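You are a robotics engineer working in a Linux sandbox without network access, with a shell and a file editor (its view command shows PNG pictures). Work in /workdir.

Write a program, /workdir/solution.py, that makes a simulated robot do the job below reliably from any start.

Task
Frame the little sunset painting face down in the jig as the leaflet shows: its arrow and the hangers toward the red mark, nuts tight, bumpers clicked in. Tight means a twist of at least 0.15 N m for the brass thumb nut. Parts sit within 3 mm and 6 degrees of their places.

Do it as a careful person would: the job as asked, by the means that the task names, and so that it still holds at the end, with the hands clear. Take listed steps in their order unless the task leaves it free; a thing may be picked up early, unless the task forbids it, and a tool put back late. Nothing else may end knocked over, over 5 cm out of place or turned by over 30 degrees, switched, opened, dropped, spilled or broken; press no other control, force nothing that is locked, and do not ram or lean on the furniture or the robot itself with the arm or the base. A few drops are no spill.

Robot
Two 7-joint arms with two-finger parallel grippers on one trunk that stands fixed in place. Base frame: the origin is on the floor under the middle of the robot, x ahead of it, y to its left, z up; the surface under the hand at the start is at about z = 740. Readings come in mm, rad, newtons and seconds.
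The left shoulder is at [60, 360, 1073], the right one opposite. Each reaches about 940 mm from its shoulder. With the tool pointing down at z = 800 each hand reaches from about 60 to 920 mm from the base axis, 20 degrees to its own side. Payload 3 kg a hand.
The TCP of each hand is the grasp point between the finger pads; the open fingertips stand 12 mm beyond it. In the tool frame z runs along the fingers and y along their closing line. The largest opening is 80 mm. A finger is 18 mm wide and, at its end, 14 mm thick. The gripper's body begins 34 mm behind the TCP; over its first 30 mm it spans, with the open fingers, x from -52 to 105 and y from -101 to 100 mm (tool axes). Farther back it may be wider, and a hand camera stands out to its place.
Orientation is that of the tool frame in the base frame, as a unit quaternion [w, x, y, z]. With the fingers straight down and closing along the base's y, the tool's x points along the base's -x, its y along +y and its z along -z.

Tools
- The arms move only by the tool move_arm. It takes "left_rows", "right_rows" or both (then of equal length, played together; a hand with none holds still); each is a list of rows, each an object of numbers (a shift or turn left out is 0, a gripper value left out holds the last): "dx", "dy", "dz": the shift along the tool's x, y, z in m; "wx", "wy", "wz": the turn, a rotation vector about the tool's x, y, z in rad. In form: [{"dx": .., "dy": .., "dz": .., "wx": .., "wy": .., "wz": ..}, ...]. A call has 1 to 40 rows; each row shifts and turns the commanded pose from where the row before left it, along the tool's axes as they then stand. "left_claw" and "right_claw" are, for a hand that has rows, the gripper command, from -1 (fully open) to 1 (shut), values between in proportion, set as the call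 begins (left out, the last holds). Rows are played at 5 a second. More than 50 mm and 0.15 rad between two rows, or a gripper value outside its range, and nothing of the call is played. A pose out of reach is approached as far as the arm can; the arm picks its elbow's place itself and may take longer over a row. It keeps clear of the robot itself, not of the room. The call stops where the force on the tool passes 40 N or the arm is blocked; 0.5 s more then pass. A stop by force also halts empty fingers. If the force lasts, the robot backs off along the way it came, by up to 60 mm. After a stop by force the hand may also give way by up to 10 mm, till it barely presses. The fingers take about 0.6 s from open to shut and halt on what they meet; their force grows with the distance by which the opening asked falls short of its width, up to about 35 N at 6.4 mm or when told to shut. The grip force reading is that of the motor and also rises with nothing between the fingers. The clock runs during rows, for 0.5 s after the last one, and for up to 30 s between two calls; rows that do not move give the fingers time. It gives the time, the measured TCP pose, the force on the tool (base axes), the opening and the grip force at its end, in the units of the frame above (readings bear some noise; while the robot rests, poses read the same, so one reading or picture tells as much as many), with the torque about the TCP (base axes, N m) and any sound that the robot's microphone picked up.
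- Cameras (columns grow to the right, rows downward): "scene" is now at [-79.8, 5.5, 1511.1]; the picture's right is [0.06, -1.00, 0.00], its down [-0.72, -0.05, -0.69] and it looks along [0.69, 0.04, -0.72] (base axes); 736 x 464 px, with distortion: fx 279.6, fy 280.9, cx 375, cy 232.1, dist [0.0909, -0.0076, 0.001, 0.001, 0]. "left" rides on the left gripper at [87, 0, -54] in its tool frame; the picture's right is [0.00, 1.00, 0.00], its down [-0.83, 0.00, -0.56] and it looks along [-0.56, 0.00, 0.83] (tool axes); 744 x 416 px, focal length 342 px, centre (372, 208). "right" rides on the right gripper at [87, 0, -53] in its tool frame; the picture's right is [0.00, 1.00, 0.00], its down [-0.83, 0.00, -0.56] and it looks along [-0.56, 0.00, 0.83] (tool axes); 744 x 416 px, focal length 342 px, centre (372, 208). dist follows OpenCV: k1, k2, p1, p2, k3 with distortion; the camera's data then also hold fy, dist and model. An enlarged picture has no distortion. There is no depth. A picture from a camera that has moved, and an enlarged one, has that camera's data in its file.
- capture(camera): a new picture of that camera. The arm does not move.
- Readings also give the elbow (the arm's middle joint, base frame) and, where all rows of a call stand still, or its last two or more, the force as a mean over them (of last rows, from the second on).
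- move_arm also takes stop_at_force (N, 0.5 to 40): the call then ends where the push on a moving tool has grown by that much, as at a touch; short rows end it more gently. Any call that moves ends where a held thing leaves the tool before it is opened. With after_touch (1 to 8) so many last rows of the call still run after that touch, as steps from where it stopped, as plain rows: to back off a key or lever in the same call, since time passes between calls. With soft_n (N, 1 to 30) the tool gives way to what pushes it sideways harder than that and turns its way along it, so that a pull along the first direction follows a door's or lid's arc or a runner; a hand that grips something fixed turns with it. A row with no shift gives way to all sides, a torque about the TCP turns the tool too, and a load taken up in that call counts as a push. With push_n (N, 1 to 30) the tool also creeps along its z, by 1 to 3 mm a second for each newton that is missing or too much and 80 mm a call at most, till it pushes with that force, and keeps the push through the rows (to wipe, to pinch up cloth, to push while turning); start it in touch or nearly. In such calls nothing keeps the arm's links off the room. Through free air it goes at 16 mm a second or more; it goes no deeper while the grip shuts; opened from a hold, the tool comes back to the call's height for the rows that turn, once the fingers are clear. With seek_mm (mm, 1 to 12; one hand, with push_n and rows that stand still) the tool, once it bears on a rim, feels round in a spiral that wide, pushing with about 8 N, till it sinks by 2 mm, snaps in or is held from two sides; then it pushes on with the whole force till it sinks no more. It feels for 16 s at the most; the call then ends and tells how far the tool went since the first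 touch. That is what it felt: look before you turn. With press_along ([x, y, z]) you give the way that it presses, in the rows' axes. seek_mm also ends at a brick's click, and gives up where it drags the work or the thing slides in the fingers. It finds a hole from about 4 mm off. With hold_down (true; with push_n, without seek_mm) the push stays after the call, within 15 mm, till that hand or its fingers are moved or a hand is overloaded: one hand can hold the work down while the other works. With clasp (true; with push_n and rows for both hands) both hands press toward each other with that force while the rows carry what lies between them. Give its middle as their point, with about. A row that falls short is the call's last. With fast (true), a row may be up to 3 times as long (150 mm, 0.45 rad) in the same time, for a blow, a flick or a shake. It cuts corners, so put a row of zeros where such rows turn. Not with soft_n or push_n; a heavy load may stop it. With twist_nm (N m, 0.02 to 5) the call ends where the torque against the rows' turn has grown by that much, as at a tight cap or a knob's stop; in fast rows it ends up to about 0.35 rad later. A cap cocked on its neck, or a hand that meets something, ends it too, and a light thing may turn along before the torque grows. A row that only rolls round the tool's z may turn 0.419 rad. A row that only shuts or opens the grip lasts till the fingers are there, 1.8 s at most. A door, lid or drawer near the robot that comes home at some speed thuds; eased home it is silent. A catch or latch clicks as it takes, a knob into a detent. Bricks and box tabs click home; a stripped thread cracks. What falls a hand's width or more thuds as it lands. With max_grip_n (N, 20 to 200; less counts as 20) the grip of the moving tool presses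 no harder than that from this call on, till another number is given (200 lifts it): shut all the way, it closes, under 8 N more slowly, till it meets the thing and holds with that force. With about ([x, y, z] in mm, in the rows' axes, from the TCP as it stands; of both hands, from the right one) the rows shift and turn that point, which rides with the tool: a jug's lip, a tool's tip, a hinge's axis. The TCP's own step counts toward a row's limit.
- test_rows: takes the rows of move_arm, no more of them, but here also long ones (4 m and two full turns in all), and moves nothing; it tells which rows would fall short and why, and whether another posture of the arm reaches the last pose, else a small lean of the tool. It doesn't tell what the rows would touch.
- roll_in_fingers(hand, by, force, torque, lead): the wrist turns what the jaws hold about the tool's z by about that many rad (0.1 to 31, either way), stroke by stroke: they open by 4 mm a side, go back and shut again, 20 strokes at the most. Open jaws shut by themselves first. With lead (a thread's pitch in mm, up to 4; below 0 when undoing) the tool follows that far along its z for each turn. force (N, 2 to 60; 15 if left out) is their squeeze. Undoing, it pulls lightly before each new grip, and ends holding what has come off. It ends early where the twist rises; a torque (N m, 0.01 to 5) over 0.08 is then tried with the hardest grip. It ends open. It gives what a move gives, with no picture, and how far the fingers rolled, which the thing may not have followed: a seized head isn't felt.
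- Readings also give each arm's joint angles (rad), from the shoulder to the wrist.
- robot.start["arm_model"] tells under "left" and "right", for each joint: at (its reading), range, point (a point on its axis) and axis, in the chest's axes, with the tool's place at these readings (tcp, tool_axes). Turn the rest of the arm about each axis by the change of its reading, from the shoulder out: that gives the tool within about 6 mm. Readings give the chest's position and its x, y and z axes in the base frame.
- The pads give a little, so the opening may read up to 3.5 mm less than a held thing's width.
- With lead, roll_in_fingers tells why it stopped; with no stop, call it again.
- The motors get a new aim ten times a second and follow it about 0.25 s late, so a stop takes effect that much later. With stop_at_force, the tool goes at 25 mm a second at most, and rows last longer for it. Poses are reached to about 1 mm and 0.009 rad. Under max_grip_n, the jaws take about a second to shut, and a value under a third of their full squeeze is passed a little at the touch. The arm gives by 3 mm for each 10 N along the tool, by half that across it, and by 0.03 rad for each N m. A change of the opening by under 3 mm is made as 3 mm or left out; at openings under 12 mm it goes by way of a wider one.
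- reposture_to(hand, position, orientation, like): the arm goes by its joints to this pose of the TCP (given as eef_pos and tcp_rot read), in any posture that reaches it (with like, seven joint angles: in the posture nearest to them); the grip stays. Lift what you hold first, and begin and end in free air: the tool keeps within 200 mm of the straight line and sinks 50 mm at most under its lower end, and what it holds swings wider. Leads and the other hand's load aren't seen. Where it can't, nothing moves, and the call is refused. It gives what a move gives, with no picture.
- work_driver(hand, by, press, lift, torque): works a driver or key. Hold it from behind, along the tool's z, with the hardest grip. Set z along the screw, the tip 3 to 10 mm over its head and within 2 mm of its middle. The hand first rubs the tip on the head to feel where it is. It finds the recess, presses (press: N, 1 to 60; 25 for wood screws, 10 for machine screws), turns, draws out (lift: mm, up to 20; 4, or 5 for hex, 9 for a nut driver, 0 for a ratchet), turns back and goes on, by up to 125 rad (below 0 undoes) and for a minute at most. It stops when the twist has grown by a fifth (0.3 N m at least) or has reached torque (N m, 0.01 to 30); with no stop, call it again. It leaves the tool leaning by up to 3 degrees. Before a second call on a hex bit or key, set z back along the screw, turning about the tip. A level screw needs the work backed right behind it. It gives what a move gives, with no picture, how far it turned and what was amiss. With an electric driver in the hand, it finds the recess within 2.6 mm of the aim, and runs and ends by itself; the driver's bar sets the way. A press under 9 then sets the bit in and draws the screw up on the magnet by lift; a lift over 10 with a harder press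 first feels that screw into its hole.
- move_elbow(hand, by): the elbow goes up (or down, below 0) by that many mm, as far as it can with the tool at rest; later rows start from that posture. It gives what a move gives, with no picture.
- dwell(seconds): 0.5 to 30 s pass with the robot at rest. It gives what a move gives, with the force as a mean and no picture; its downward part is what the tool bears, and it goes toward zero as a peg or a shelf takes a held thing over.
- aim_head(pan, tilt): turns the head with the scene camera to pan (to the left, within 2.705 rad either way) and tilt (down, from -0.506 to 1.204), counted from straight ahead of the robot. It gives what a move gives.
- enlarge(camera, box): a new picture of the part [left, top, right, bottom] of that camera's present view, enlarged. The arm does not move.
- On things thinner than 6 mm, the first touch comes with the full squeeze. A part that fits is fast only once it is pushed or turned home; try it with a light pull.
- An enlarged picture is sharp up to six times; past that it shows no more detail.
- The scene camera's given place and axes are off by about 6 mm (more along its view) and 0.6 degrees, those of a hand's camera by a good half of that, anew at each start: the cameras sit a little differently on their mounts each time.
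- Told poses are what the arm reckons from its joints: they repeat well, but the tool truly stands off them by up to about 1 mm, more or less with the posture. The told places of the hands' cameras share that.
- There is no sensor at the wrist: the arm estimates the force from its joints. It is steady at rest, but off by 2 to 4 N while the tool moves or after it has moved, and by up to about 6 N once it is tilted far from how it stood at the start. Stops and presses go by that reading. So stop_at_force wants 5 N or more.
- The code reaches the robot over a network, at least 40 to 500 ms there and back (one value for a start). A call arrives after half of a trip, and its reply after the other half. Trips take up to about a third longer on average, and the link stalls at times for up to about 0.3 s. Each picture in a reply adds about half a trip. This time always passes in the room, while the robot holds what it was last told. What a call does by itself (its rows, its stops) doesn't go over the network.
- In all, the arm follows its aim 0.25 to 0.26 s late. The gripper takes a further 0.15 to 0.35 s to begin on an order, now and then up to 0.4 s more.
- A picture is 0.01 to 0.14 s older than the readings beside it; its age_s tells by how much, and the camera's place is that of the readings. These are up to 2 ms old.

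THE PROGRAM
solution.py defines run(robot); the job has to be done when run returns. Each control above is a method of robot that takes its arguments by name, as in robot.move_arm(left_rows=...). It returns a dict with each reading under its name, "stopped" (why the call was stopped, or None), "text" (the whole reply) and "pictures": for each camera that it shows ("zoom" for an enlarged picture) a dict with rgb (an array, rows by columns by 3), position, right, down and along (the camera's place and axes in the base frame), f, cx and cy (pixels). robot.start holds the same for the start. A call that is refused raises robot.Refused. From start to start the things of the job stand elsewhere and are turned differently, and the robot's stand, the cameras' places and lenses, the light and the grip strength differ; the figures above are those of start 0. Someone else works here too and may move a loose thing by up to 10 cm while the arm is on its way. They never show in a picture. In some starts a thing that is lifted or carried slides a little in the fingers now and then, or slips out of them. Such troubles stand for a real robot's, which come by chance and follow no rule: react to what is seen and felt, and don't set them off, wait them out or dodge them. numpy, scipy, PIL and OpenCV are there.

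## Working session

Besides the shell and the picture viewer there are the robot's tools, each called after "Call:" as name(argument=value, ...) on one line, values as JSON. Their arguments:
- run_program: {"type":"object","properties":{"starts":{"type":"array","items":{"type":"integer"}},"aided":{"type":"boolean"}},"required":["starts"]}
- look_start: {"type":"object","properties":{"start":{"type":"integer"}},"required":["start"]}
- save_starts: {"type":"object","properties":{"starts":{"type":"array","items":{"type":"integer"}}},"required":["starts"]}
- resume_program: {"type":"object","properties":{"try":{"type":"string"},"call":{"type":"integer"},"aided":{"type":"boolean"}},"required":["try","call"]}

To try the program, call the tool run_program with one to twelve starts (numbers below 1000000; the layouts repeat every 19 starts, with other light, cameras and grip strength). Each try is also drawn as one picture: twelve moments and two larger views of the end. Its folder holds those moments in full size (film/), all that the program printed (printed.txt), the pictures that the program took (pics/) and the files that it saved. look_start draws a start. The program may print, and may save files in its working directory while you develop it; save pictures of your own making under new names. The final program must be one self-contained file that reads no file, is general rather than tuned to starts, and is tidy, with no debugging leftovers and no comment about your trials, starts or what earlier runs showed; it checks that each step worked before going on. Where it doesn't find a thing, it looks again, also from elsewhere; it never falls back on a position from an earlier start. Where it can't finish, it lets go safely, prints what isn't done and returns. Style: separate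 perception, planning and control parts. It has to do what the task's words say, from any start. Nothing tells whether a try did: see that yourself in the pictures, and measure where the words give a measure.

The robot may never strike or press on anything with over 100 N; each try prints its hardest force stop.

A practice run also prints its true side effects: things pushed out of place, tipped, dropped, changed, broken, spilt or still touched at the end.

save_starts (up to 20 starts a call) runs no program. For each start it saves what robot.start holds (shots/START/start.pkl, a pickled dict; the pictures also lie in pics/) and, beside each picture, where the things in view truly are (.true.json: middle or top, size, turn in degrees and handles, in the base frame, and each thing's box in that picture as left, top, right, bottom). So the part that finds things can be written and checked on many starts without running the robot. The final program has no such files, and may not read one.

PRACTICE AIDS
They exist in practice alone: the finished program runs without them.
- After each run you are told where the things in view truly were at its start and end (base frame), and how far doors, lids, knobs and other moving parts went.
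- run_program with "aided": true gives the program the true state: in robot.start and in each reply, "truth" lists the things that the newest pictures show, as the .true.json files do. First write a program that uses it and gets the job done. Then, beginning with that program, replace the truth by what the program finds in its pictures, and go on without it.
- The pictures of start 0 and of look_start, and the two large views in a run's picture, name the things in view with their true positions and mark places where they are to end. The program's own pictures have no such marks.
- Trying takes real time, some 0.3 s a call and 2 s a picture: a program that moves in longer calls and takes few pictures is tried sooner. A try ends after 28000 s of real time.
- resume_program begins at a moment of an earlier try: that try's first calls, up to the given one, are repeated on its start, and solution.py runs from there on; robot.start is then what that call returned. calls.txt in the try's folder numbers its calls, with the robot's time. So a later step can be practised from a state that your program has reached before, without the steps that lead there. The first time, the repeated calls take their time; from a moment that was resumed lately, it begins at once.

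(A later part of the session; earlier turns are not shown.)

```bash
cd /workdir && cat src/g_world.py src/k_look.py src/m_job.py
```

```text
# =============================================================================
# Planning: what is where, and where it belongs.
# =============================================================================

# The leaflet's steps. Sides count counter-clockwise from the red mark, and a corner follows its side.
STEPS = [(HANGER_BAR, [("bar", 0)]), (DRILLED_BAR, [("bar", 2)]), (SHORT_BAR, [("bar", 1), ("bar", 3)])] + [
    (shape, [(NAMES[shape], k) for k in range(KIT[shape])]) for shape in (PEG, PAINTING, CLIP, NUT, BUMPER)]
MITRE_EASE = 0.6  # how far each bar is set outward, so that the mitres have some room
PROUD = {PEG: 9.0, NUT: 9.0, BUMPER: 6.0}  # how high these may stand before they are pressed home or tightened


class Setback(Exception):
    """Something did not go as planned. Things may lie otherwise than thought round the point."""

    def __init__(self, message, point=None):
        super().__init__(message)
        self.point = point


@dataclass(eq=False)
class Part(Body):
    """A loose part with the views that showed it, and how well they did."""
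    support: float = 1.0
    views: list = field(default_factory=list)
    failures: int = 0
    doubts: int = 0

    @property
    def certain(self):
        return self.support > 0.55


def pocket_between(first, second):
    """A peg's pose in the pocket of two bars."""
    inset = POCKET_INSET / math.sqrt(2)
    a, b = (carry(bar.pose, (sign * (bar.shape.high[0] - inset), inset, BAR_HEIGHT - PEG.high[2]))
            for bar, sign in ((first, 1), (second, -1)))
    return shift(*(a + b) / 2) @ turn(Z, heading(first.pose[:3, 0] + second.pose[:3, 0]))


class World:
    """What is known of the table and the things on it."""

    def __init__(self, jig):
        self.jig = jig
        self.fixtures = [jig]        # things that are to stay where they are
        self.loose = []              # parts that are not built in
        self.built = {}              # parts that are, by their place
        self.fast = set()            # the places whose part is pressed home or tight
        self.span_table()

    @property
    def table(self):
        return self.jig.pose[2, 3] - JIG_THICKNESS

    def bodies(self, *but):
        every = self.fixtures + list(self.built.values()) + [part for part in self.loose if part.certain]
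        return [body for body in every if body not in but]

    def screens(self, *but):
        return screening(self.bodies(*but))

    def missing(self, shape):
        return KIT.get(shape, 1) - sum(body.shape is shape for body in self.bodies())

    def clearance(self, body, *but, beyond=12.0):
        gaps = [body.clearance(other, beyond) for other in self.bodies(*but)]
        return min(body.corners[:, 2].min() - self.table, beyond, *gaps)

    def admits(self, tool, opening, *but, heights=(0, 10, 25, 50)):
        """Whether the hand can come down to a pose without touching anything."""
        return all(self.clearance(Body(shape, raised(tool, height)), *but, beyond=gap + 1) > gap
                   for height in heights for shape, gap in ((finger_shape(round(opening)), 0.6), (PALM, 3.0)))

    def step(self):
        """The kind of part that is due and the places that lack one, or None when all are built in."""
        for shape, places in STEPS:
            lacking = [place for place in places if place not in self.built]
            if lacking:
                return shape, lacking
        return None

    def hosts(self, place):
        """The bars that take up the part of a place."""
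        kind, k = place
        sides = {"bar": (), "peg": (k, k + 1), "painting": range(4), "bumper": (2,)}.get(kind, (k,))
        return [self.built["bar", side % 4] for side in sides]

    def goal(self, place):
        """The pose of the part that belongs in a place."""
        (kind, k), hosts = place, self.hosts(place)
        if kind == "bar":
            return self.jig.pose @ turn(Z, 90 * k) @ shift(FRAME_HALF[k % 2] + MITRE_EASE) @ turn(Z, 90)
        if kind == "peg":
            return pocket_between(*hosts)
        if kind == "painting":
            along = sum((bar.pose @ turn(Z, -90 * side - 90))[:3, 0] for side, bar in enumerate(hosts))
            pose = placed(turn(Z, heading(along)), self.jig.pose[:3, 3])
            middles = carry(inverse(pose), [bar.pose[:3, 3] for bar in hosts])
            return pose @ shift(middles[::2, 0].mean(), middles[1::2, 1].mean(), LIP_HEIGHT)
        top = hosts[0].pose @ shift(0, STUD_INSET, BAR_HEIGHT)
        if kind == "bumper":
            return top @ shift((1 - 2 * k) * HOLE_OFFSET, 0, BUMPER.high[2] - HOLE_DEPTH)
        return top @ shift(z=CLIP.high[2] if kind == "nut" else 0) @ turn(Z, 90)

    def sits(self, body, place):
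        """Whether a body is in a place, though perhaps not yet all the way down."""
        goal = self.goal(place)
        pose = alike(body, goal)
        x, y, z = (inverse(goal) @ pose)[:3, 3]
        return math.hypot(x, y) < 2.5 and -3 < z < PROUD.get(body.shape, 3) and angle_apart(pose, goal) < 5

    def about_jig(self, point):
        """Whether a point is within the work place that has the jig in its middle."""
        return np.all(np.abs(carry(inverse(self.jig.pose), point)[:2] - (10, 30)) < (250, 580))

    def span_table(self):
        """Takes note that the table spans all the things on it. Its edges run like those of the jig."""
        corners = carry(inverse(self.jig.pose), np.vstack([body.corners for body in self.bodies()]))
        feet = corners[corners[:, 2] < 10]
        self.top = Solid(carry(self.jig.pose, box_corners(*zip(feet.min(0)[:2], feet.max(0)[:2]), (-100, 100))))

    def strays(self):
        """The small parts that lie where the frame is being built."""
        return [part for part in self.loose if part.certain and part.shape in LIES and np.any(
            np.all(np.abs(carry(inverse(self.jig.pose), part.corners)[:, :2]) < FRAME_HALF + 4, axis=1))]

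    def free_spots(self, part, avoided=()):
        """Places on the table and the board with room for a part: pairs of a point and the room round it."""
        cell, low = 4.0, self.top.corners[:, :2].min(0) - 20
        size = np.ceil((self.top.corners[:, :2].max(0) + 20 - low) / cell).astype(int)
        surfaces = [(self.top.corners, self.table)]
        surfaces += [(body.corners, self.table + 8) for body in self.fixtures if body.shape is BOARD]
        solids = [carry(body.pose, solid.corners)
                  for body in (*self.bodies(part), *avoided) for solid in body.shape.solids]
        spots = []
        for outline, height in surfaces:
            mask = np.zeros(size[::-1], np.uint8)
            for points, value in [(outline, 1)] + [(each, 0) for each in solids if each[:, 2].max() > height + 3]:
                cv2.fillConvexPoly(mask, cv2.convexHull(np.round((points[:, :2] - low) / cell).astype(np.int32)), value)
            room = cv2.distanceTransform(mask, cv2.DIST_L2, 5) * cell
            while room.max() > min(part.shape.radius, 45) + 9:
                row, column = np.unravel_index(room.argmax(), room.shape)
                spots.append((np.r_[low + cell * np.array([column, row]), height], float(room.max())))
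                cv2.circle(room, (int(column), int(row)), round(45 / cell), 0, -1)
        return spots


# =============================================================================
# Control: looking about.
# =============================================================================

def spot_jig(crew):
    """Looks for the jig from one place after another. Returns the view that shows it."""
    height = 750.0
    for arm, x, y, span, yaw in ((crew.left, 600, 100, 470, 0), (crew.right, 550, -100, 470, 0),
                                 (crew.left, 650, 250, 420, 180), (crew.right, 650, -250, 420, 180),
                                 (crew.left, 500, 400, 420, 0), (crew.right, 500, -400, 420, 0)):
        if crew.view_of([arm], (x, y, height), span, [(yaw, lean, abs(lean - 15) / 10) for lean in range(-25, 36, 10)]):
            view = arm.look()
            jig = find_jig(view, height)
            if jig:
                crew.world = World(jig)
                return view
    raise Setback("the jig is nowhere to be seen")


def spot_leaflet(crew):
    """Looks for the leaflet from one place after another. Returns it, or None."""
    jig = crew.world.jig
    for arm, aside, span, yaw in ((crew.left, 0, 420, 0), (crew.right, -60, 460, 20), (crew.left, 80, 460, -10)):
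        if crew.view_of([arm], carry(jig.pose, (310, aside, 50)), span, slanting(yaw, 45)):
            leaflet = find_leaflet(arm.look(), jig)
            if leaflet:
                return leaflet
    return None


def survey(crew):
    """Finds the jig, calibrates both cameras on it, and finds the other things."""
    tops, slants, fingers = [], [spot_jig(crew)], []
    world, jig = crew.world, crew.world.jig
    for arm, rows, sides in ((crew.left, (60, 400), ((-90, 35), (-25, 45))),
                             (crew.right, (-180, -420), ((90, 40), (25, 45)))):
        for x, y, yaw in ((-80, rows[0], 0), (-80, rows[1], 0), (100, rows[1], 180), (100, rows[0], 180)):
            if crew.view_of([arm], carry(jig.pose, (x, y, -7)), 330, from_above(yaw)):
                tops.append(arm.look())
        fingers.append(arm.look(carry(arm.pose, box_corners((-9, 9), (-56, 56), (-8, 11)))))
        for yaw, lean in sides:
            if crew.view_of([arm], jig.pose[:3, 3], 290, slanting(yaw, lean)):
                slants.append(arm.look())
    jig.pose = calibrate(jig, tops + slants).body.pose
    for view in fingers:
        calibrate_fingers(view)
    world.fixtures += filter(None, [spot_leaflet(crew), find_easel_kit(tops, jig)])
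    take_stock(world, tops + slants, world.about_jig)
    world.span_table()
    for shape in (PAINTING, BOARD):
        if world.missing(shape):
            search(crew, shape)
    settle_doubts(crew, LIES)


def take_stock(world, views, wanted):
    """Brings what is known of the loose things up to date at the places that are wanted."""
    for board in [body for body in world.fixtures if body.shape is BOARD and views]:
        board.pose = follow_board(board, views, world.screens())
    for part in [part for part in world.loose if wanted(part.middle)]:
        screens = world.screens(part)
        showing = views_of(part.middle + 0.3 * Z * np.ptp(part.corners[:, 2]), views, screens)
        prior = Prior(part.pose, (2, 2, 1), (2, 2, 4))
        if not part.certain or showing and fit(part, showing, (2, 1.5, 1), prior, screens).credit < 0.45:
            world.loose.remove(part)
    if world.missing(PAINTING):
        painting = find_painting(views, world.table) or find_painting_back(views, world.bodies(), world.table)
        world.loose += [Part(PAINTING, painting.pose)] if painting else []
        if painting and world.missing(RACK):
            spot = (*painting.middle[:2], world.table)
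            world.fixtures.append(set_down(RACK, turn(Z, heading(painting.pose[:3, 0])), spot))
    if world.missing(BOARD):
        world.fixtures += filter(None, [find_board(views, world.table, [world.jig, *world.screens()])])
    if any(world.missing(shape) for shape in BARS):
        for match in find_bars(views, world.bodies(), world.table, wanted):
            if world.missing(match.body.shape) > 0:
                world.loose.append(Part(match.body.shape, match.body.pose, max(match.support, 0.6)))
    if any(world.missing(shape) > 0 for shape in LIES):
        for match in find_small(views, world.bodies(), world.table, wanted):
            support = match.support if world.missing(match.body.shape) > 0 else min(match.support, 0.5)
            world.loose.append(Part(match.body.shape, match.body.pose, support,
                                    views_of(match.body.middle - 6 * Z, views, world.screens(), 3)))


def rescan(crew, point, radius=165.0, yaws=(0, 180)):
    """Looks over the surroundings of a point again, from two sides."""
    world, views = crew.world, []
    point = np.r_[point[:2], ground_under(point, world.bodies(), world.table)]
    for yaw in yaws:
        arm = crew.view_of(crew.arms, point, 140 + 1.15 * radius, from_above(yaw))
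        if arm:
            arm.move(rest=1, opening=80)
            views.append(arm.look(point[None], radius + 20))
    take_stock(world, views, lambda spot: math.dist(spot[:2], point[:2]) < radius and world.top.gap(spot[None])[0] < 30)
    adopt(world, views)


def settle_doubts(crew, shapes):
    """Looks closely at what might be missing parts of these kinds."""
    world = crew.world
    while True:
        doubts = [part for part in world.loose
                  if not part.certain and part.shape in shapes and world.missing(part.shape) > 0]
        if not doubts:
            return
        point = max(doubts, key=lambda part: part.support).middle
        rescan(crew, point, 30.0)
        world.loose = [part for part in world.loose if part.certain or np.linalg.norm((part.middle - point)[:2]) > 30]


def search(crew, shape):
    """Looks for a missing part over the whole work place, and again from other sides. Returns whether one turned up."""
    world, missing = crew.world, crew.world.missing(shape)
    settle_doubts(crew, [shape])
    points = [carry(world.jig.pose, (x, y, 0)) for y in (-200, 0, -400, 200, 420) for x in (-90, 110)]
    for yaws, point in itertools.product(((40, 220), (-70, 110)), points):
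        if world.missing(shape) < missing:
            break
        rescan(crew, point, 160.0, yaws)
        settle_doubts(crew, [shape])
    return world.missing(shape) < missing


def examine(world, arm, part, thorough=False):
    """Looks closely at a loose part and brings its pose up to date."""
    view = arm.look(part.corners, 20 if thorough else 14)
    earlier = part.views if stance(part)[2] > 3 else []
    match = refit([view, *earlier], part, world.bodies(part), world.table, thorough)
    if match.credit < 0.5:
        world.loose.remove(part)
        raise Setback(f"the {NAMES[part.shape]} is not where it was", part.middle)
    part.pose, part.support, part.views = match.body.pose, max(match.support, 0.6), [view, *earlier[:2]]


def check_load(arm, view):
    """Finds how the held part truly sits in the fingers."""
    guess = Body(arm.load.shape, view.tool @ arm.load.pose)
    match = held(view, guess)
    if match.credit < 0.45 or match.body.pose[2, 2] > 0 and wrong_way_up(match.body, view):
        raise Setback(f"the {NAMES[guess.shape]} sits askew in the fingers", guess.middle)
    arm.load = Body(guess.shape, inverse(view.tool) @ alike(match.body, guess.pose))


def sight_hosts(world, view, place, screens):
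    """Brings the bars round a place up to date, as they show from this posture of the arm."""
    for host in world.hosts(place):
        match = sighted(view, host, [*screens, *world.screens(host)])
        host.pose = match.body.pose


def but_bars(screens):
    """The screens that can hide a place, which lies in or on the bars."""
    return [body for body in screens if body.shape not in BARS]


def found_in(world, views, place, body, height=0.0):
    """The body as it shows in a place, about so high over it, or None if it is not there."""
    goal = alike(Body(body.shape, world.goal(place)), body.pose)
    screens = world.screens(body)
    if body.shape in LIES and not coloured_top(Body(body.shape, goal), views, but_bars(screens)):
        return None
    if body.shape is PEG:
        return Body(PEG, goal)
    play, about = (0.3, (0.5, 0.5, 2)) if body.shape in PROUD else (1.0, (1, 1, 4))
    matches = [sighted(views[0], Body(body.shape, raised(goal, height + more)), screens, (play, play, 3), about)
               for more in ((0, 3, 6) if body.shape in PROUD else (0,))]
    match = max(matches, key=lambda match: match.merit)
    return match.body if match.support > 0.45 and world.sits(match.body, place) else None


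def adopt(world, views):
    """Counts the parts that are due, and show in their places, as built in. Bars are laid anew instead."""
    shape, places = world.step() or (None, ())
    for place in places if shape not in BARS else ():
        body = Body(shape, world.goal(place))
        showing = views_of(body.middle, views, but_bars(world.screens()))
        there = [part for part in world.loose if part.overlaps(body) or body.overlaps(part)]
        if shape in LIES:
            wrong = [part for part in there if part.certain and not world.sits(part, place)]
            body = showing and not wrong and found_in(world, showing, place, body)
        else:
            right = [part for part in there if part.shape is shape and world.sits(part, place)]
            body = right and Body(shape, right[0].pose)
        if body:
            world.loose = [part for part in world.loose if part not in there]
            world.built[place] = body


def sight_skew(world, arm, side):
    """Looks how far the clip under a nut is turned from square to its bar, in degrees counter-clockwise."""
    nut, goal = world.built["nut", side], world.goal(("clip", side))
    view = arm.look(nut.corners, 30)
    square = placed(goal, (*nut.pose[:2, 3], goal[2, 3]))
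    matches = [sighted(view, Body(CLIP, square @ turn(Z, yaw)), [nut], (1, 1, 0.02), (0.02, 0.02, 5))
               for yaw in range(-15, 16, 5)]
    return heading((inverse(goal) @ max(matches, key=lambda match: match.support).body.pose)[:3, 0])


def sight_part(world, arm, place, height=0.0):
    """Looks at the part in a place, which should stand about so high over it. Returns how high it does."""
    body = world.built.pop(place)
    world.fast.discard(place)
    view = arm.look(body.corners, 22)
    sight_hosts(world, view, place, [body])
    found = found_in(world, [view], place, body, height)
    if found is None:
        raise Setback(f"the {NAMES[body.shape]} is not in its place", body.middle)
    world.built[place] = found
    return found.pose[2, 3] - world.goal(place)[2, 3]


# =============================================================================
# The job.
# =============================================================================

class Stuck(Exception):
    """The job cannot be taken any further."""


def lift_painting(crew, painting):
    """Takes the painting off its rack, once nothing is in the way there or in the frame."""
    world = crew.world
    hook = plan_hook(world, crew.arms, painting)
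    if hook is None:
        raise Setback("no finger gets under the painting", painting.middle)
    arm, aside, in_the_way = hook
    if in_the_way:
        return carry_out(crew, plan_for(world, crew.arms, in_the_way))
    rescan(crew, world.jig.pose[:3, 3], 130.0)
    if not world.strays() and painting in world.loose:
        hook_painting(crew, arm, painting, aside)


def frame_painting(crew, giver):
    """Turns over the painting that a hand holds by its end, and lays it into the frame."""
    world, place = crew.world, ("painting", 0)
    grip = hand_over(crew, giver)
    plan = Plan(Part(PAINTING, world.goal(place)), crew.other(giver), grip, CROSSBAR, place, world.goal(place))
    with or_put_back(crew, plan):
        seat(crew, plan)


def advance(crew):
    """Does the next thing that is due. Returns False when nothing is left to do."""
    world, arms = crew.world, crew.arms
    for arm in arms:
        if arm.load:
            frame_painting(crew, arm)
            return True
    for place, body in world.built.items():
        if body.shape in PROUD and place not in world.fast:
            (tighten if body.shape is NUT else press_home)(crew, place)
            return True
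    if world.step() is None:
        return False
    shape, places = world.step()
    parts = [part for part in world.loose if part.certain and part.shape is shape]
    if shape not in LIES and world.strays():
        carry_out(crew, plan_for(world, arms, world.strays()))
    elif not parts:
        if not search(crew, shape):
            raise Stuck(f"no {NAMES[shape]} is to be found")
    elif shape is PAINTING and not upright(parts[0]):
        lift_painting(crew, parts[0])
    else:
        carry_out(crew, plan_for(world, arms, parts, places))
    return True


def recover(crew, point):
    """After a setback: empties the hands, but for the painting held by its end, and looks round a point."""
    for arm in crew.arms:
        if arm.load and not (arm.load.shape is PAINTING and abs(arm.load.pose[1, 2]) > 0.7):
            point = unload(crew, arm).middle
    if point is not None and not any(arm.load for arm in crew.arms):
        rescan(crew, point)


def build(crew):
    """Goes through the leaflet. After a setback it looks again, and goes on from what it finds."""
    setbacks, pending = 0, None
    for _ in range(200):
        try:
            if pending:
                pending, point = None, pending.point
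                recover(crew, point)
            if not advance(crew):
                return
        except Setback as setback:
            print(f"Setback: {setback}.")
            setbacks, pending = setbacks + 1, setback
            if setbacks > 30:
                raise Stuck(setback) from setback
    raise Stuck("it takes too many moves")


def withdraw(crew):
    """Sets down whatever is still held, and takes both hands clear."""
    for arm in crew.arms:
        with contextlib.suppress(Setback, crew.link.robot.Refused):
            if arm.load:
                unload(crew, arm)
            crew.park(arm)


def undone(world):
    """What the job still lacks."""
    lacks = [(shape, place, world is not None and place in world.built) for shape, places in STEPS for place in places]
    counts = collections.Counter(f"{NAMES[shape]} not {'fast' if built else 'in place'}"
                                 for shape, place, built in lacks
                                 if not built or shape in PROUD and place not in world.fast)
    return [f"{lack} ({count})" for lack, count in counts.items()]


def run(robot):
    crew = Crew(robot)
    try:
        survey(crew)
        build(crew)
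    except (Setback, Stuck, robot.Refused) as reason:
        print(f"Stopped: {reason}.")
    finally:
        withdraw(crew)
    lacks = undone(crew.world)
    print("Not done: " + ", ".join(lacks) + "." if lacks else "The painting is framed.")
```

```bash
cd /workdir && cat src/i_arm.py src/j_crew.py && cat dev/debug.py dev/off.py dev/x19.py
```

```text
# =============================================================================
# Control: the robot and its arms.
# =============================================================================

class Link:
    """The robot with its newest readings."""

    def __init__(self, robot):
        self.robot = robot
        self.readings = dict(robot.start)
        self.sounds = []

    def call(self, control, **arguments):
        reply = getattr(self.robot, control)(**arguments)
        self.readings.update(reply)
        self.sounds += [reply["heard"]] if reply.get("heard") else []
        return reply


class Arm:
    """One arm with its gripper and camera."""

    ROW_MM, ROW_DEGREES = 45.0, 8.0
    STICKING = np.array([1, 1, 1, 1, 4, 4, 5]) * 1e-3  # about how far each joint lags by friction, in rad

    def __init__(self, link, side):
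        self.link, self.side = link, side
        start = link.readings
        self.chain = Chain(start["arm_model"][side], from_axes(*start["chest axes"], start["chest position"]))
        self.mount = Mount()
        self.lens = start["pictures"][side]
        self.bias = np.zeros(3)  # from the told place of the tool to where its camera finds it
        self.aim = self.pose     # the pose last commanded
        self.load = None         # the thing held, with its pose in the tool's frame
        self.parked = False
        self.settled = False     # whether the gap between aim and pose is known for the present posture
        self.mishaps = []        # the poses of grips that came to nothing

    def reading(self, name):
        return np.array(self.link.readings[f"{self.side}_{name}"])

    @property
    def pose(self):
        pose = shift(*self.reading("eef_pos") + self.bias)
        pose[:3, :3] = Rotation.from_quat(np.roll(self.reading("tcp_rot"), -1)).as_matrix()
        return pose

    @property
    def joints(self):
        return self.reading("joint angles")

    @property
    def opening(self):
        return float(self.reading("grip_width"))

    def rows_through(self, poses, step):
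        rows, last = [], self.aim
        for pose in poses:
            whole = step_of(inverse(last) @ pose)
            count = max(1, math.ceil(max(np.linalg.norm(whole[:3]) / step,
                                         math.degrees(np.linalg.norm(whole[3:])) / self.ROW_DEGREES) - 1e-6))
            stops = [last @ nudge(whole * k / count) for k in range(count + 1)]
            rows += [step_of(inverse(a) @ b) for a, b in zip(stops, stops[1:])]
            last = pose
        names, scales = ("dx", "dy", "dz", "wx", "wy", "wz"), (1e-3,) * 3 + (1,) * 3
        return [dict(zip(names, (row * scales).tolist())) for row in rows]

    def move(self, *poses, step=ROW_MM, opening=None, rest=0, **options):
        """Goes straight through poses and stands still for some rows. Returns why it was stopped, or None."""
        rows = self.rows_through(poses, step) + [{"dz": 0.0}] * rest
        if opening is not None:
            options[f"{self.side}_claw"] = float(np.clip(1 - opening / 40, -1, 1))
        stopped = None
        while rows and not stopped:
            stopped = self.link.call("move_arm", **{f"{self.side}_rows": rows[:40]}, **options)["stopped"]
            rows = rows[40:]
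        self.aim = poses[-1] if poses else self.aim
        if stopped or "push_n" in options or distance(self.aim, self.pose) > 6 or angle_apart(self.aim, self.pose) > 3:
            self.aim = self.pose
        self.check_hold(stopped)
        return stopped

    def check_hold(self, stopped):
        """Notices when the load has left the fingers."""
        if self.load and stopped:
            self.link.call("dwell", seconds=1.0)
        if self.load and self.opening < 2.5:
            lost, self.load = Body(self.load.shape, self.pose @ self.load.pose), None
            raise Setback(f"the {NAMES[lost.shape]} slipped out of the fingers", lost.middle)

    def correct_load(self, height):
        """Takes note that the load hangs higher than thought, as a touch has shown."""
        self.load.pose = inverse(self.pose) @ raised(self.pose @ self.load.pose, np.clip(height, -4, 4))

    def let_go(self, spare=8.0):
        """Opens the fingers a little. Returns the body that they held."""
        body, self.load = Body(self.load.shape, self.pose @ self.load.pose), None
        self.move(rest=1, opening=self.opening + 1 + spare)
        return body

    def swing_to(self, joints, pose=None, splits=2):
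        """Goes to a posture, in several legs if the robot refuses to in one. Returns whether it got there."""
        pose = self.chain.forward(joints)[0][0] if pose is None else pose
        quaternion = np.roll(Rotation.from_matrix(pose[:3, :3]).as_quat(), 1)
        try:
            reply = self.link.call("reposture_to", hand=self.side, position=(pose[:3, 3] - self.bias).tolist(),
                                   orientation=quaternion.tolist(), like=joints.tolist())
        except self.link.robot.Refused:
            return (splits > 0 and self.swing_to((self.joints + joints) / 2, None, splits - 1)
                    and self.swing_to(joints, pose, splits - 1))
        self.aim, self.settled = self.pose, False
        self.check_hold(reply["stopped"])
        return not reply["stopped"] and distance(self.aim, pose) < 10

    def settle(self, pose, within=0.25, rounds=4):
        """Goes to a pose as exactly as it can. A dying wiggle frees the joints from their friction."""
        _, points, axes = self.chain.forward(self.joints)
        slopes = np.c_[np.cross(axes[0], self.pose[:3, 3] - points[0]) / 300, axes[0]].T
        swings = np.array(list(itertools.product((-1, 1), repeat=7))) * self.STICKING
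        own = swings @ (np.linalg.pinv(slopes) @ slopes)
        twist = slopes @ own[np.argmax(np.min(np.abs(own) / self.STICKING, axis=1))]
        twist = (twist.reshape(2, 3) * [[300], [1]] @ pose[:3, :3]).ravel()
        aim = pose @ inverse(self.pose) @ self.aim if self.settled else pose
        for _ in range(rounds):
            self.move(aim, *(aim @ nudge(twist * 2.5 * (-0.8) ** k) for k in range(10)), aim, rest=1)
            error = step_of(inverse(self.pose) @ pose)
            if np.linalg.norm((pose[:3, :3] @ error[:3])[:2]) < within and np.linalg.norm(error[3:]) < within / 50:
                break
            aim = self.aim @ nudge(error * (1, 1, 1, 0.6, 0.6, 0.6))
        self.settled = True

    def lower(self, depth, **options):
        """Goes straight down from where the tool was last told to be."""
        return self.move(raised(self.aim, -depth), **options)

    def roll(self, angle, step=0.4, rest=0, **options):
        """Turns the tool about its z by an angle in rad. Returns why it was stopped, or None."""
        count = max(1, math.ceil(abs(angle) / step))
        rows = [{"wz": angle / count}] * count + [{"wz": 0.0}] * rest
        stopped = self.link.call("move_arm", **{f"{self.side}_rows": rows}, **options)["stopped"]
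        self.aim = self.pose if stopped else self.aim @ turn(Z, math.degrees(angle))
        return stopped

    def screw(self, torque):
        """Turns a nut on between the fingers. Returns whether its twist rose to the torque."""
        reply = self.link.call("roll_in_fingers", hand=self.side, by=12, lead=THREAD_PITCH, force=30, torque=torque)
        self.aim = self.pose
        return "torque asked" in (reply["stopped"] or "")

    def roll_room(self):
        """How far the wrist can roll backward and forward, in rad."""
        sense = np.sign(self.chain.forward(self.joints)[2][0, 6] @ self.pose[:3, 2])
        return np.sort(sense * (self.chain.limits[6] - self.joints[6]))

    def feel_down(self, level):
        """Goes down to a height in short stages. Returns whether it got there without meeting anything."""
        while self.pose[2, 3] > level + 0.7:
            stopped = self.lower(min(2.5, self.pose[2, 3] - level), step=1.5, rest=1)
            if stopped or self.pose[2, 3] - self.aim[2, 3] > 2.2:
                return False
        return True

    def press(self, force, rest=3, **options):
        """Creeps straight down till the tool pushes with a force."""
        return self.move(rest=rest, push_n=force, press_along=(-self.pose[2, :3]).tolist(), **options)

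    def wiggle(self, force):
        """Pushes down with a force while the tool circles a little, and rolls to and fro."""
        here, turns = self.pose, np.linspace(0, 4 * math.pi, 24)
        poses = [shift(*(1 + a / 8) * np.array([math.cos(a), math.sin(a), 0])) @ here @ turn(Z, 0.6 * math.sin(2.5 * a))
                 for a in turns]
        self.aim = here
        self.move(*poses, here, rest=8, push_n=force, press_along=(-here[2, :3]).tolist())

    def look(self, points=None, margin=0.0):
        """A picture from the hand's camera: all of it, or enlarged to show points with a margin in mm."""
        if points is None:
            picture = self.link.call("capture", camera=self.side)["pictures"][self.side]
        else:
            picture = self.link.call("enlarge", camera=self.side, box=self.box(points, margin))["pictures"]["zoom"]
        view = View(picture, self.mount, self.opening)
        change = view.tool[:3, 3] - self.pose[:3, 3]
        self.bias, self.aim = self.bias + change, shift(*change) @ self.aim
        return view

    def box(self, points, margin):
        size = np.array(self.lens["rgb"].shape[1::-1], float)
        local = carry(inverse(self.pose @ inverse(self.mount.tool) @ self.mount.correction), points)
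        scale = self.lens["f"] / np.maximum(local[:, 2:], 20)
        pixels = local[:, :2] * scale + (self.lens["cx"], self.lens["cy"])
        low, high = np.clip([(pixels - margin * scale).min(0), (pixels + margin * scale).max(0)], 0, size)
        half = size * np.clip(np.max((high - low) / size), 1 / 6, 1) / 2
        middle = np.clip((low + high) / 2, half, size - half)
        return np.clip([middle - half, middle + half], 0, size).ravel().tolist()


class Crew:
    """Both arms, and how they get about over the table."""

    CRUISE = 135.0  # the tool's height over the table between two places

    def __init__(self, robot):
        self.link = Link(robot)
        self.arms = self.left, self.right = [Arm(self.link, side) for side in ("left", "right")]
        self.world = None

    def other(self, arm):
        return self.right if arm is self.left else self.left

    def cruising(self, pose):
        """The pose over this one at the height for travel."""
        return pose if self.world is None else raised(pose, max(0.0, self.world.table + self.CRUISE - pose[2, 3]))

    def rise(self, arm):
        if distance(self.cruising(arm.pose), arm.pose) > 10:
            arm.move(self.cruising(arm.pose))

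    def park(self, arm):
        if not arm.parked:
            self.swing(arm, shift(*arm.chain.points[0] * (1, 1.45, 1) + (270, 0, -20)) @ DOWN)
            arm.parked = True

    def travel(self, arm, pose, alone=True):
        """Takes the tool to the travel height over a pose, in the posture that suits that pose."""
        if alone:
            self.park(self.other(arm))
        arm.parked = False
        self.swing(arm, pose)

    def swing(self, arm, pose):
        target = self.cruising(pose)
        joints, strain = arm.chain.solve([pose, target])
        followed, reached = arm.chain.follow(target[None], joints[0], rounds=12)
        joints = followed[0] if reached[0] and np.isfinite(strain[0]) else joints[1]
        if distance(arm.pose, target) < 1 and angle_apart(arm.pose, target) < 1:
            return
        self.rise(arm)
        if self.free_swing(arm, joints) and arm.swing_to(joints, target):
            return
        for wrist in (arm.joints[6], joints[6]):
            arm.swing_to(np.r_[(arm.joints[0] + joints[0]) / 2, -0.15, 0, 2.2, 0, 0.8, wrist])
        if not arm.swing_to(joints, target):
            raise Setback(f"the {arm.side} arm does not get where it should")

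    def free_swing(self, arm, joints):
        """Whether the hand and its load stay clear of everything while the joints run to these angles."""
        if self.world is None:
            return True
        riders = [Body(PALM, np.eye(4)), Body(finger_shape(round(arm.opening)), np.eye(4))]
        riders += [arm.load] if arm.load else []
        tools = arm.chain.forward(np.linspace(arm.joints, joints, 16))[0]
        gaps = [min(self.world.clearance(Body(rider.shape, tool @ rider.pose), beyond=25) for rider in riders)
                for tool in tools]
        return min(gaps) >= min(gaps[0], gaps[-1], 25) - 3

    def view_of(self, arms, target, span, ways):
        """Takes one of the arms to look at a target. Returns the arm, or None if neither can."""
        arm, tool = plan_sight(self.world, arms, target, span, ways)
        if arm:
            try:
                self.travel(arm, tool)
            except Setback:
                return self.view_of([other for other in arms if other is not arm], target, span, ways)
            arm.move(tool, rest=2)
        return arm


# ---- development harness (not part of the final program) ----
import pickle,time,io,os,glob
np.set_printoptions(linewidth=200,precision=2,suppress=True)
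import builtins
def print(*a,**k):
    with open('log.txt','a') as f: builtins.print(*a,file=f,**k)
    if DBG.get('loud') or str(a[0] if a else '').startswith(('Setback','Stopped','Not done','The painting','END')): builtins.print(*a,**k)
K=np.array([1,1,1,57.3,57.3,57.3])
def ps(T): return f"{T[:3,3].round(2)} {Rotation.from_matrix(T[:3,:3]).as_euler('ZYX',degrees=True).round(1)}"
SH={v:k for k,v in NAMES.items()}
DBG=dict(calls=0,n=0,t0=time.time())
class _P(pickle.Pickler):
    def persistent_id(s,o):
        if isinstance(o,Shape) and o in NAMES: return ('s',NAMES[o])
        if o is DBG.get('robot'): return ('r','')
        if isinstance(o,type) and o.__module__==__name__: return ('c',o.__name__)
class _U(pickle.Unpickler):
    def persistent_load(s,p): return SH[p[1]] if p[0]=='s' else DBG.get('robot') if p[0]=='r' else globals()[p[1]]
def _vstate(v): d={k:x for k,x in v.__dict__.items() if k!='image'}; d['rgb']=cv2.imencode('.png',v.rgb.astype(np.uint8))[1]; return d
def _vset(v,d): v.__dict__.update(d); v.rgb=cv2.imdecode(d['rgb'],1).astype(np.float32); v.image=cv2.GaussianBlur(v.rgb,(0,0),0.7)
View.__getstate__=_vstate; View.__setstate__=_vset
def dump(o,name):
    with open(name,'wb') as f: _P(f).dump(o)
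def undump(name): return _U(open(name,'rb')).load()
def checkpoint(o,name): dump((DBG['calls'],DBG['n'],o),f"ck_{name}.pkl"); print(f"CHECKPOINT {name} call {DBG['calls']} t={DBG['link'].readings['time_s']} real={time.time()-DBG['t0']:.0f}")
def restore(path):
    DBG['calls'],DBG['n'],o=undump(path); return o
_call=Link.call
def _counted(s,control,**a):
    DBG['link']=s
    try: r=_call(s,control,**a)
    except s.robot.Refused as e: print('REFUSED',control,str(e)[:160]); raise
    DBG['calls']+=1
    if r.get('stopped') and not (('stop_at_force' in a or 'twist_nm' in a) and '40' not in str(r['stopped'])) : print(f"STOP[{DBG['calls']}]",control,str(r['stopped'])[:110])
    if r.get('heard'): print(f"HEARD[{DBG['calls']}]",str(r['heard'])[:60])
    if time.time()-DBG['t0']>DBG.get('cap',9000) and not DBG.get('capped'): DBG['capped']=1; raise Stuck('DEV time cap')
    return r
Link.call=_counted
def draw(v,bodies,screens=(),gain=1.25):
    im=np.clip(255*(v.rgb[:,:,::-1]/255)**(1/gain),0,255).astype(np.uint8)
    for i,b in enumerate(bodies):
        for p in Trace(v,b,[o for o in list(bodies)+list(screens) if o is not b]).pixels:
            x,y=np.round(p).astype(int); im[y:y+2,x:x+2]=((255,60,0),(0,0,255),(0,200,0))[i%3]
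    return np.ascontiguousarray(im[::-1,::-1])
def show(tag,v,*bodies):
    DBG['n']+=1; name=f"d{DBG['n']:03d}_{tag.replace(' ','_')}"; cv2.imwrite(name+'.jpg',draw(v,bodies),[1,90]); dump((v,bodies),name+'.pkl'); return name
def resume(robot,path):
    DBG['robot']=robot; o=restore('/workdir/runs/'+path); crew=o if isinstance(o,Crew) else o.crew
    crew.link.readings.update(robot.start); DBG['link']=crew.link; return o
def say(*a): print(' ',*[(x[:34] if isinstance(x,str) else round(float(x),2) if isinstance(x,float) else x) for x in a])
def note(tag,v,m,ref):
    n=show(tag+'_'+NAMES[m.body.shape],v,m.body)
    e=step_of(inverse(ref)@alike(m.body,ref))*K
    if DBG.get('verbose',1) or tag=='load' and (m.support<0.55 or np.abs(e).max()>1.5): print(f"  {n} s={m.support:.2f}/{m.balance:.2f}",e.round(1))
def stage(crew):
    w=crew.world; key=(len(w.built),len(w.fast))
    name={4:'bars',8:'pegs',9:'painting',13:'clips',17:'nuts'}.get(key[0])
    if name and not DBG.get('ck'+name) and all(p in w.fast for p,b in w.built.items() if b.shape in PROUD): DBG['ck'+name]=1; checkpoint(crew,name)
_carry_out=carry_out
def carry_out(crew,plan):
    if isinstance(plan,Drag): print(f"[{DBG['calls']} d{DBG['n']}] DRAG {NAMES[plan.part.shape]} {plan.part.middle.round()} {plan.arm.side} lean {angle_between(plan.tool[:3,2],-Z):.0f} o{plan.opening:.0f}"); return _carry_out(crew,plan)
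    print(f"[{DBG['calls']} d{DBG['n']}] {NAMES[plan.part.shape]} {plan.part.middle.round()} {plan.arm.side} lean {angle_between((plan.part.pose@plan.grip.tool)[:3,2],-Z):.0f} w{plan.grip.width:.0f} ->",plan.place or (plan.goal[:3,3].round(),round(stance(Body(plan.part.shape,plan.goal))[2])))
    _carry_out(crew,plan)
def stock(w): print(' '.join(f"{NAMES[p.shape][:2]}{p.support*100:.0f}"+(f"/{stance(p)[1]}.{stance(p)[2]:.0f}" if stance(p)[1] or stance(p)[2]>10 else '') for p in w.loose),'| missing',{NAMES[s]:w.missing(s) for s in KIT if w.missing(s)},[NAMES[b.shape][:2] for b in w.fixtures])
_survey=survey
def survey(crew):
    DBG['robot']=crew.link.robot; _survey(crew); stock(crew.world); checkpoint(crew,'survey')
DBG['verbose']=1

_setback_init=Setback.__init__
def _sb(s,message,point=None):
    _setback_init(s,message,point); DBG['sb']=DBG.get('sb',0)+1
    if 'link' in DBG: print(f"[{DBG['calls']} d{DBG['n']}] !", None if point is None else np.round(point))
    if DBG['sb']==DBG.get('maxsb',14): raise Stuck('DEV setback cap: '+message)
Setback.__init__=_sb
_run=run
def run(robot):
    try: _run(robot)
    finally: print(f"END calls={DBG['calls']} t={DBG['link'].readings['time_s']} real={time.time()-DBG['t0']:.0f} setbacks={DBG.get('sb',0)}")

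# ---- logging wrappers ----
import sys as _sys
def _caller(k=2): return _sys._getframe(k).f_code.co_name
def _wrap(owner,name,after):
    old=owner[name] if isinstance(owner,dict) else getattr(owner,name)
    def new(*a,**k):
        pre=[x.pose.copy() if isinstance(x,Body) else None for x in a]
        r=old(*a,**k)
        if 'link' in DBG: after(_caller(),r,pre,*a,**k)
        return r
    owner.__setitem__(name,new) if isinstance(owner,dict) else setattr(owner,name,new)
_G=globals(); Arm.force=property(lambda s: s.reading("wrist_force"))
_wrap(_G,'refit',lambda c,r,pre,views,body,*a,**k: note('examine',views[0],r,pre[1]))
_wrap(_G,'held',lambda c,r,pre,view,guess: note('load',view,r,pre[1]))
_wrap(_G,'sighted',lambda c,r,pre,view,body,*a,**k: note({'sight_hosts':'sighted','sight_skew':'skew','<listcomp>':'listcomp','jig_shift':'jig'}.get(c,'seated'),view,r,pre[1]) if c not in('jig_shift','sight_skew') else None)
_wrap(_G,'fit',lambda c,r,pre,body,views,*a,**k: note(c,views[0],r,pre[0]) if c in('sight_painting','hand_over') else None)
_wrap(_G,'take_stock',lambda c,r,pre,world,views,wanted: ([show('rescan',v) for v in views],stock(world)) if c=='rescan' else None)
_wrap(_G,'advance',lambda c,r,pre,crew: stage(crew))
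_wrap(_G,'sight_skew',lambda c,r,pre,world,arm,side: say('skew',side,r))
_wrap(_G,'sight_part',lambda c,r,pre,world,arm,place,*a: say('height',place,r))
_wrap(Arm,'feel_down',lambda c,r,pre,arm,level: say('feel',c,r,arm.pose[2,3]-level,arm.force[2]))
_wrap(Arm,'press',lambda c,r,pre,arm,force,**k: say('press',c,force,arm.force[2],arm.pose[2,3],k.get('seek_mm','')))
_wrap(Arm,'wiggle',lambda c,r,pre,arm,force: say('wiggle',arm.pose[2,3]))
_wrap(Arm,'screw',lambda c,r,pre,arm,torque: say('screw',torque,r))
_wrap(Arm,'move',lambda c,r,pre,arm,*a,**k: say('closed',c,arm.opening) if k.get('opening')==0 and c in('take','hook_painting','hand_over','drag') else None)
_recover=recover
def recover(crew,point):
    DBG['nrec']=DBG.get('nrec',0)+1; crew.point=point
    if DBG['nrec']<=5: checkpoint(crew,f"sb{DBG['nrec']}")
    _recover(crew,point)
import sys,glob
sys.path.insert(0,'/workdir/dev')
from mont import mont
for f in sorted(glob.glob('/workdir/src/[a-z]_*.py'))+['/workdir/dev/debug.py']: exec(compile(open(f).read(),f,'exec'),globals())
print=builtins.print
class _U(_U):
    def find_class(s,m,n): return globals()[n] if m in('<run_path>','__main__') else super().find_class(m,n)
def ld(pat): return undump(sorted(glob.glob('/workdir/runs/'+pat+'*.pkl'))[-1])

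import json
def srun(s): return sorted(d for d in glob.glob(f'/workdir/runs/03[234]_start{s}'))[-1]
def load_views(d,crew,opening=80):
    out={}
    for f in sorted(glob.glob(d+'/pics/*.json')):
        n=os.path.basename(f)[:-5]
        if 'scene' in n or n.startswith('000') or 'zoom' in n: continue
        p=json.load(open(f)); p['rgb']=cv2.imread(f[:-5]+'.png')[:,:,::-1]
        out[n]=View(p,(crew.left if 'left' in n else crew.right).mount,opening)
    return out
def survey_of(s):
    d=srun(s); crew=restore(d+'/ck_survey.pkl'); return crew,load_views(d,crew)
import re
def truth(s):
    t=open('/workdir/survey.txt').read().split('== start ')[s+1]; out=[]
    for l in t.split('\n')[1:]:
        m=re.match(r'\s+(.*?) \[(.*?)\] \[.*?\] (\S+) (\S+)',l)
        if m:
            n=m[1]; sh=next(v for k,v in (('nut',NUT),('drilled',DRILLED_BAR),('hanger',HANGER_BAR),('short',SHORT_BAR),('painting',PAINTING),('clip',CLIP),('peg',PEG)) if k in n)
            out.append((sh,np.array(eval(m[2])),float(m[3]),float(m[4])))
    return out
def survey_views(s):
    crew,V=survey_of(s); V=list(V.values())
    n=14+(s==3)+0; 
    return crew,V
def compare(w,s):
    left=[p for p in w.loose]; out=[]
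    for sh,m,yaw,tilt in truth(s):
        c=[p for p in left if p.shape is sh and np.linalg.norm((p.middle-m)[:2])<6]
        if c:
            left.remove(c[0])
            if c[0].support<0.62: out.append(f"weak {NAMES[sh]}{m} {c[0].support:.2f}")
        else: out.append(f"MISSED {NAMES[sh]}{m}")
    J=inverse(w.jig.pose)
    return out,' '.join(f"{NAMES[p.shape][:2]}{p.support*100:.0f}@{carry(J,p.middle)[:2].round().astype(int)}" for p in left)
def restock(s):
    crew,V=survey_of(s); V=list(V.values()); w=crew.world; J=inverse(w.jig.pose)
    V=V[1:] if s==16 else V
    V=[V[0]]+V[2:14]
    tops=[v for v in V[1:] if v.pose[2,2]<-0.85]; slants=[v for v in V if v not in tops]
    w.loose=[]; w.fixtures=[b for b in w.fixtures if b.shape in (JIG,LEAFLET)]+[find_easel_kit(tops,w.jig)]
    take_stock(w,tops+slants,w.about_jig)
    w.span_table()
    return crew,tops+slants
def crop(v,point,bodies=(),r=30,size=240):
    c=v.project(point); k=size/(2*r*v.scale(point)); M=np.c_[np.eye(2)*k,size/2-k*c]
    im=cv2.warpAffine(np.ascontiguousarray(v.rgb[:,:,::-1]),M,(size,size),flags=cv2.INTER_CUBIC).clip(0,255).astype(np.uint8)
    for i,b in enumerate(bodies):
        for p in Trace(v,b).pixels:
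            x,y=np.round(k*(p-c)+size/2).astype(int)
            if 0<=x<size and 0<=y<size: im[y:y+1,x:x+1]=((255,60,0),(0,0,255),(0,200,0))[i%3]
    return np.ascontiguousarray(im[::-1,::-1])
def run(robot):
    crew=resume(robot,'051_start148/ck_sb2.pkl')
    DBG['loud']=0
    try: build(crew)
    except (Stuck,Setback) as e: print('Stopped',e)
    withdraw(crew); print('END',undone(crew.world))
```

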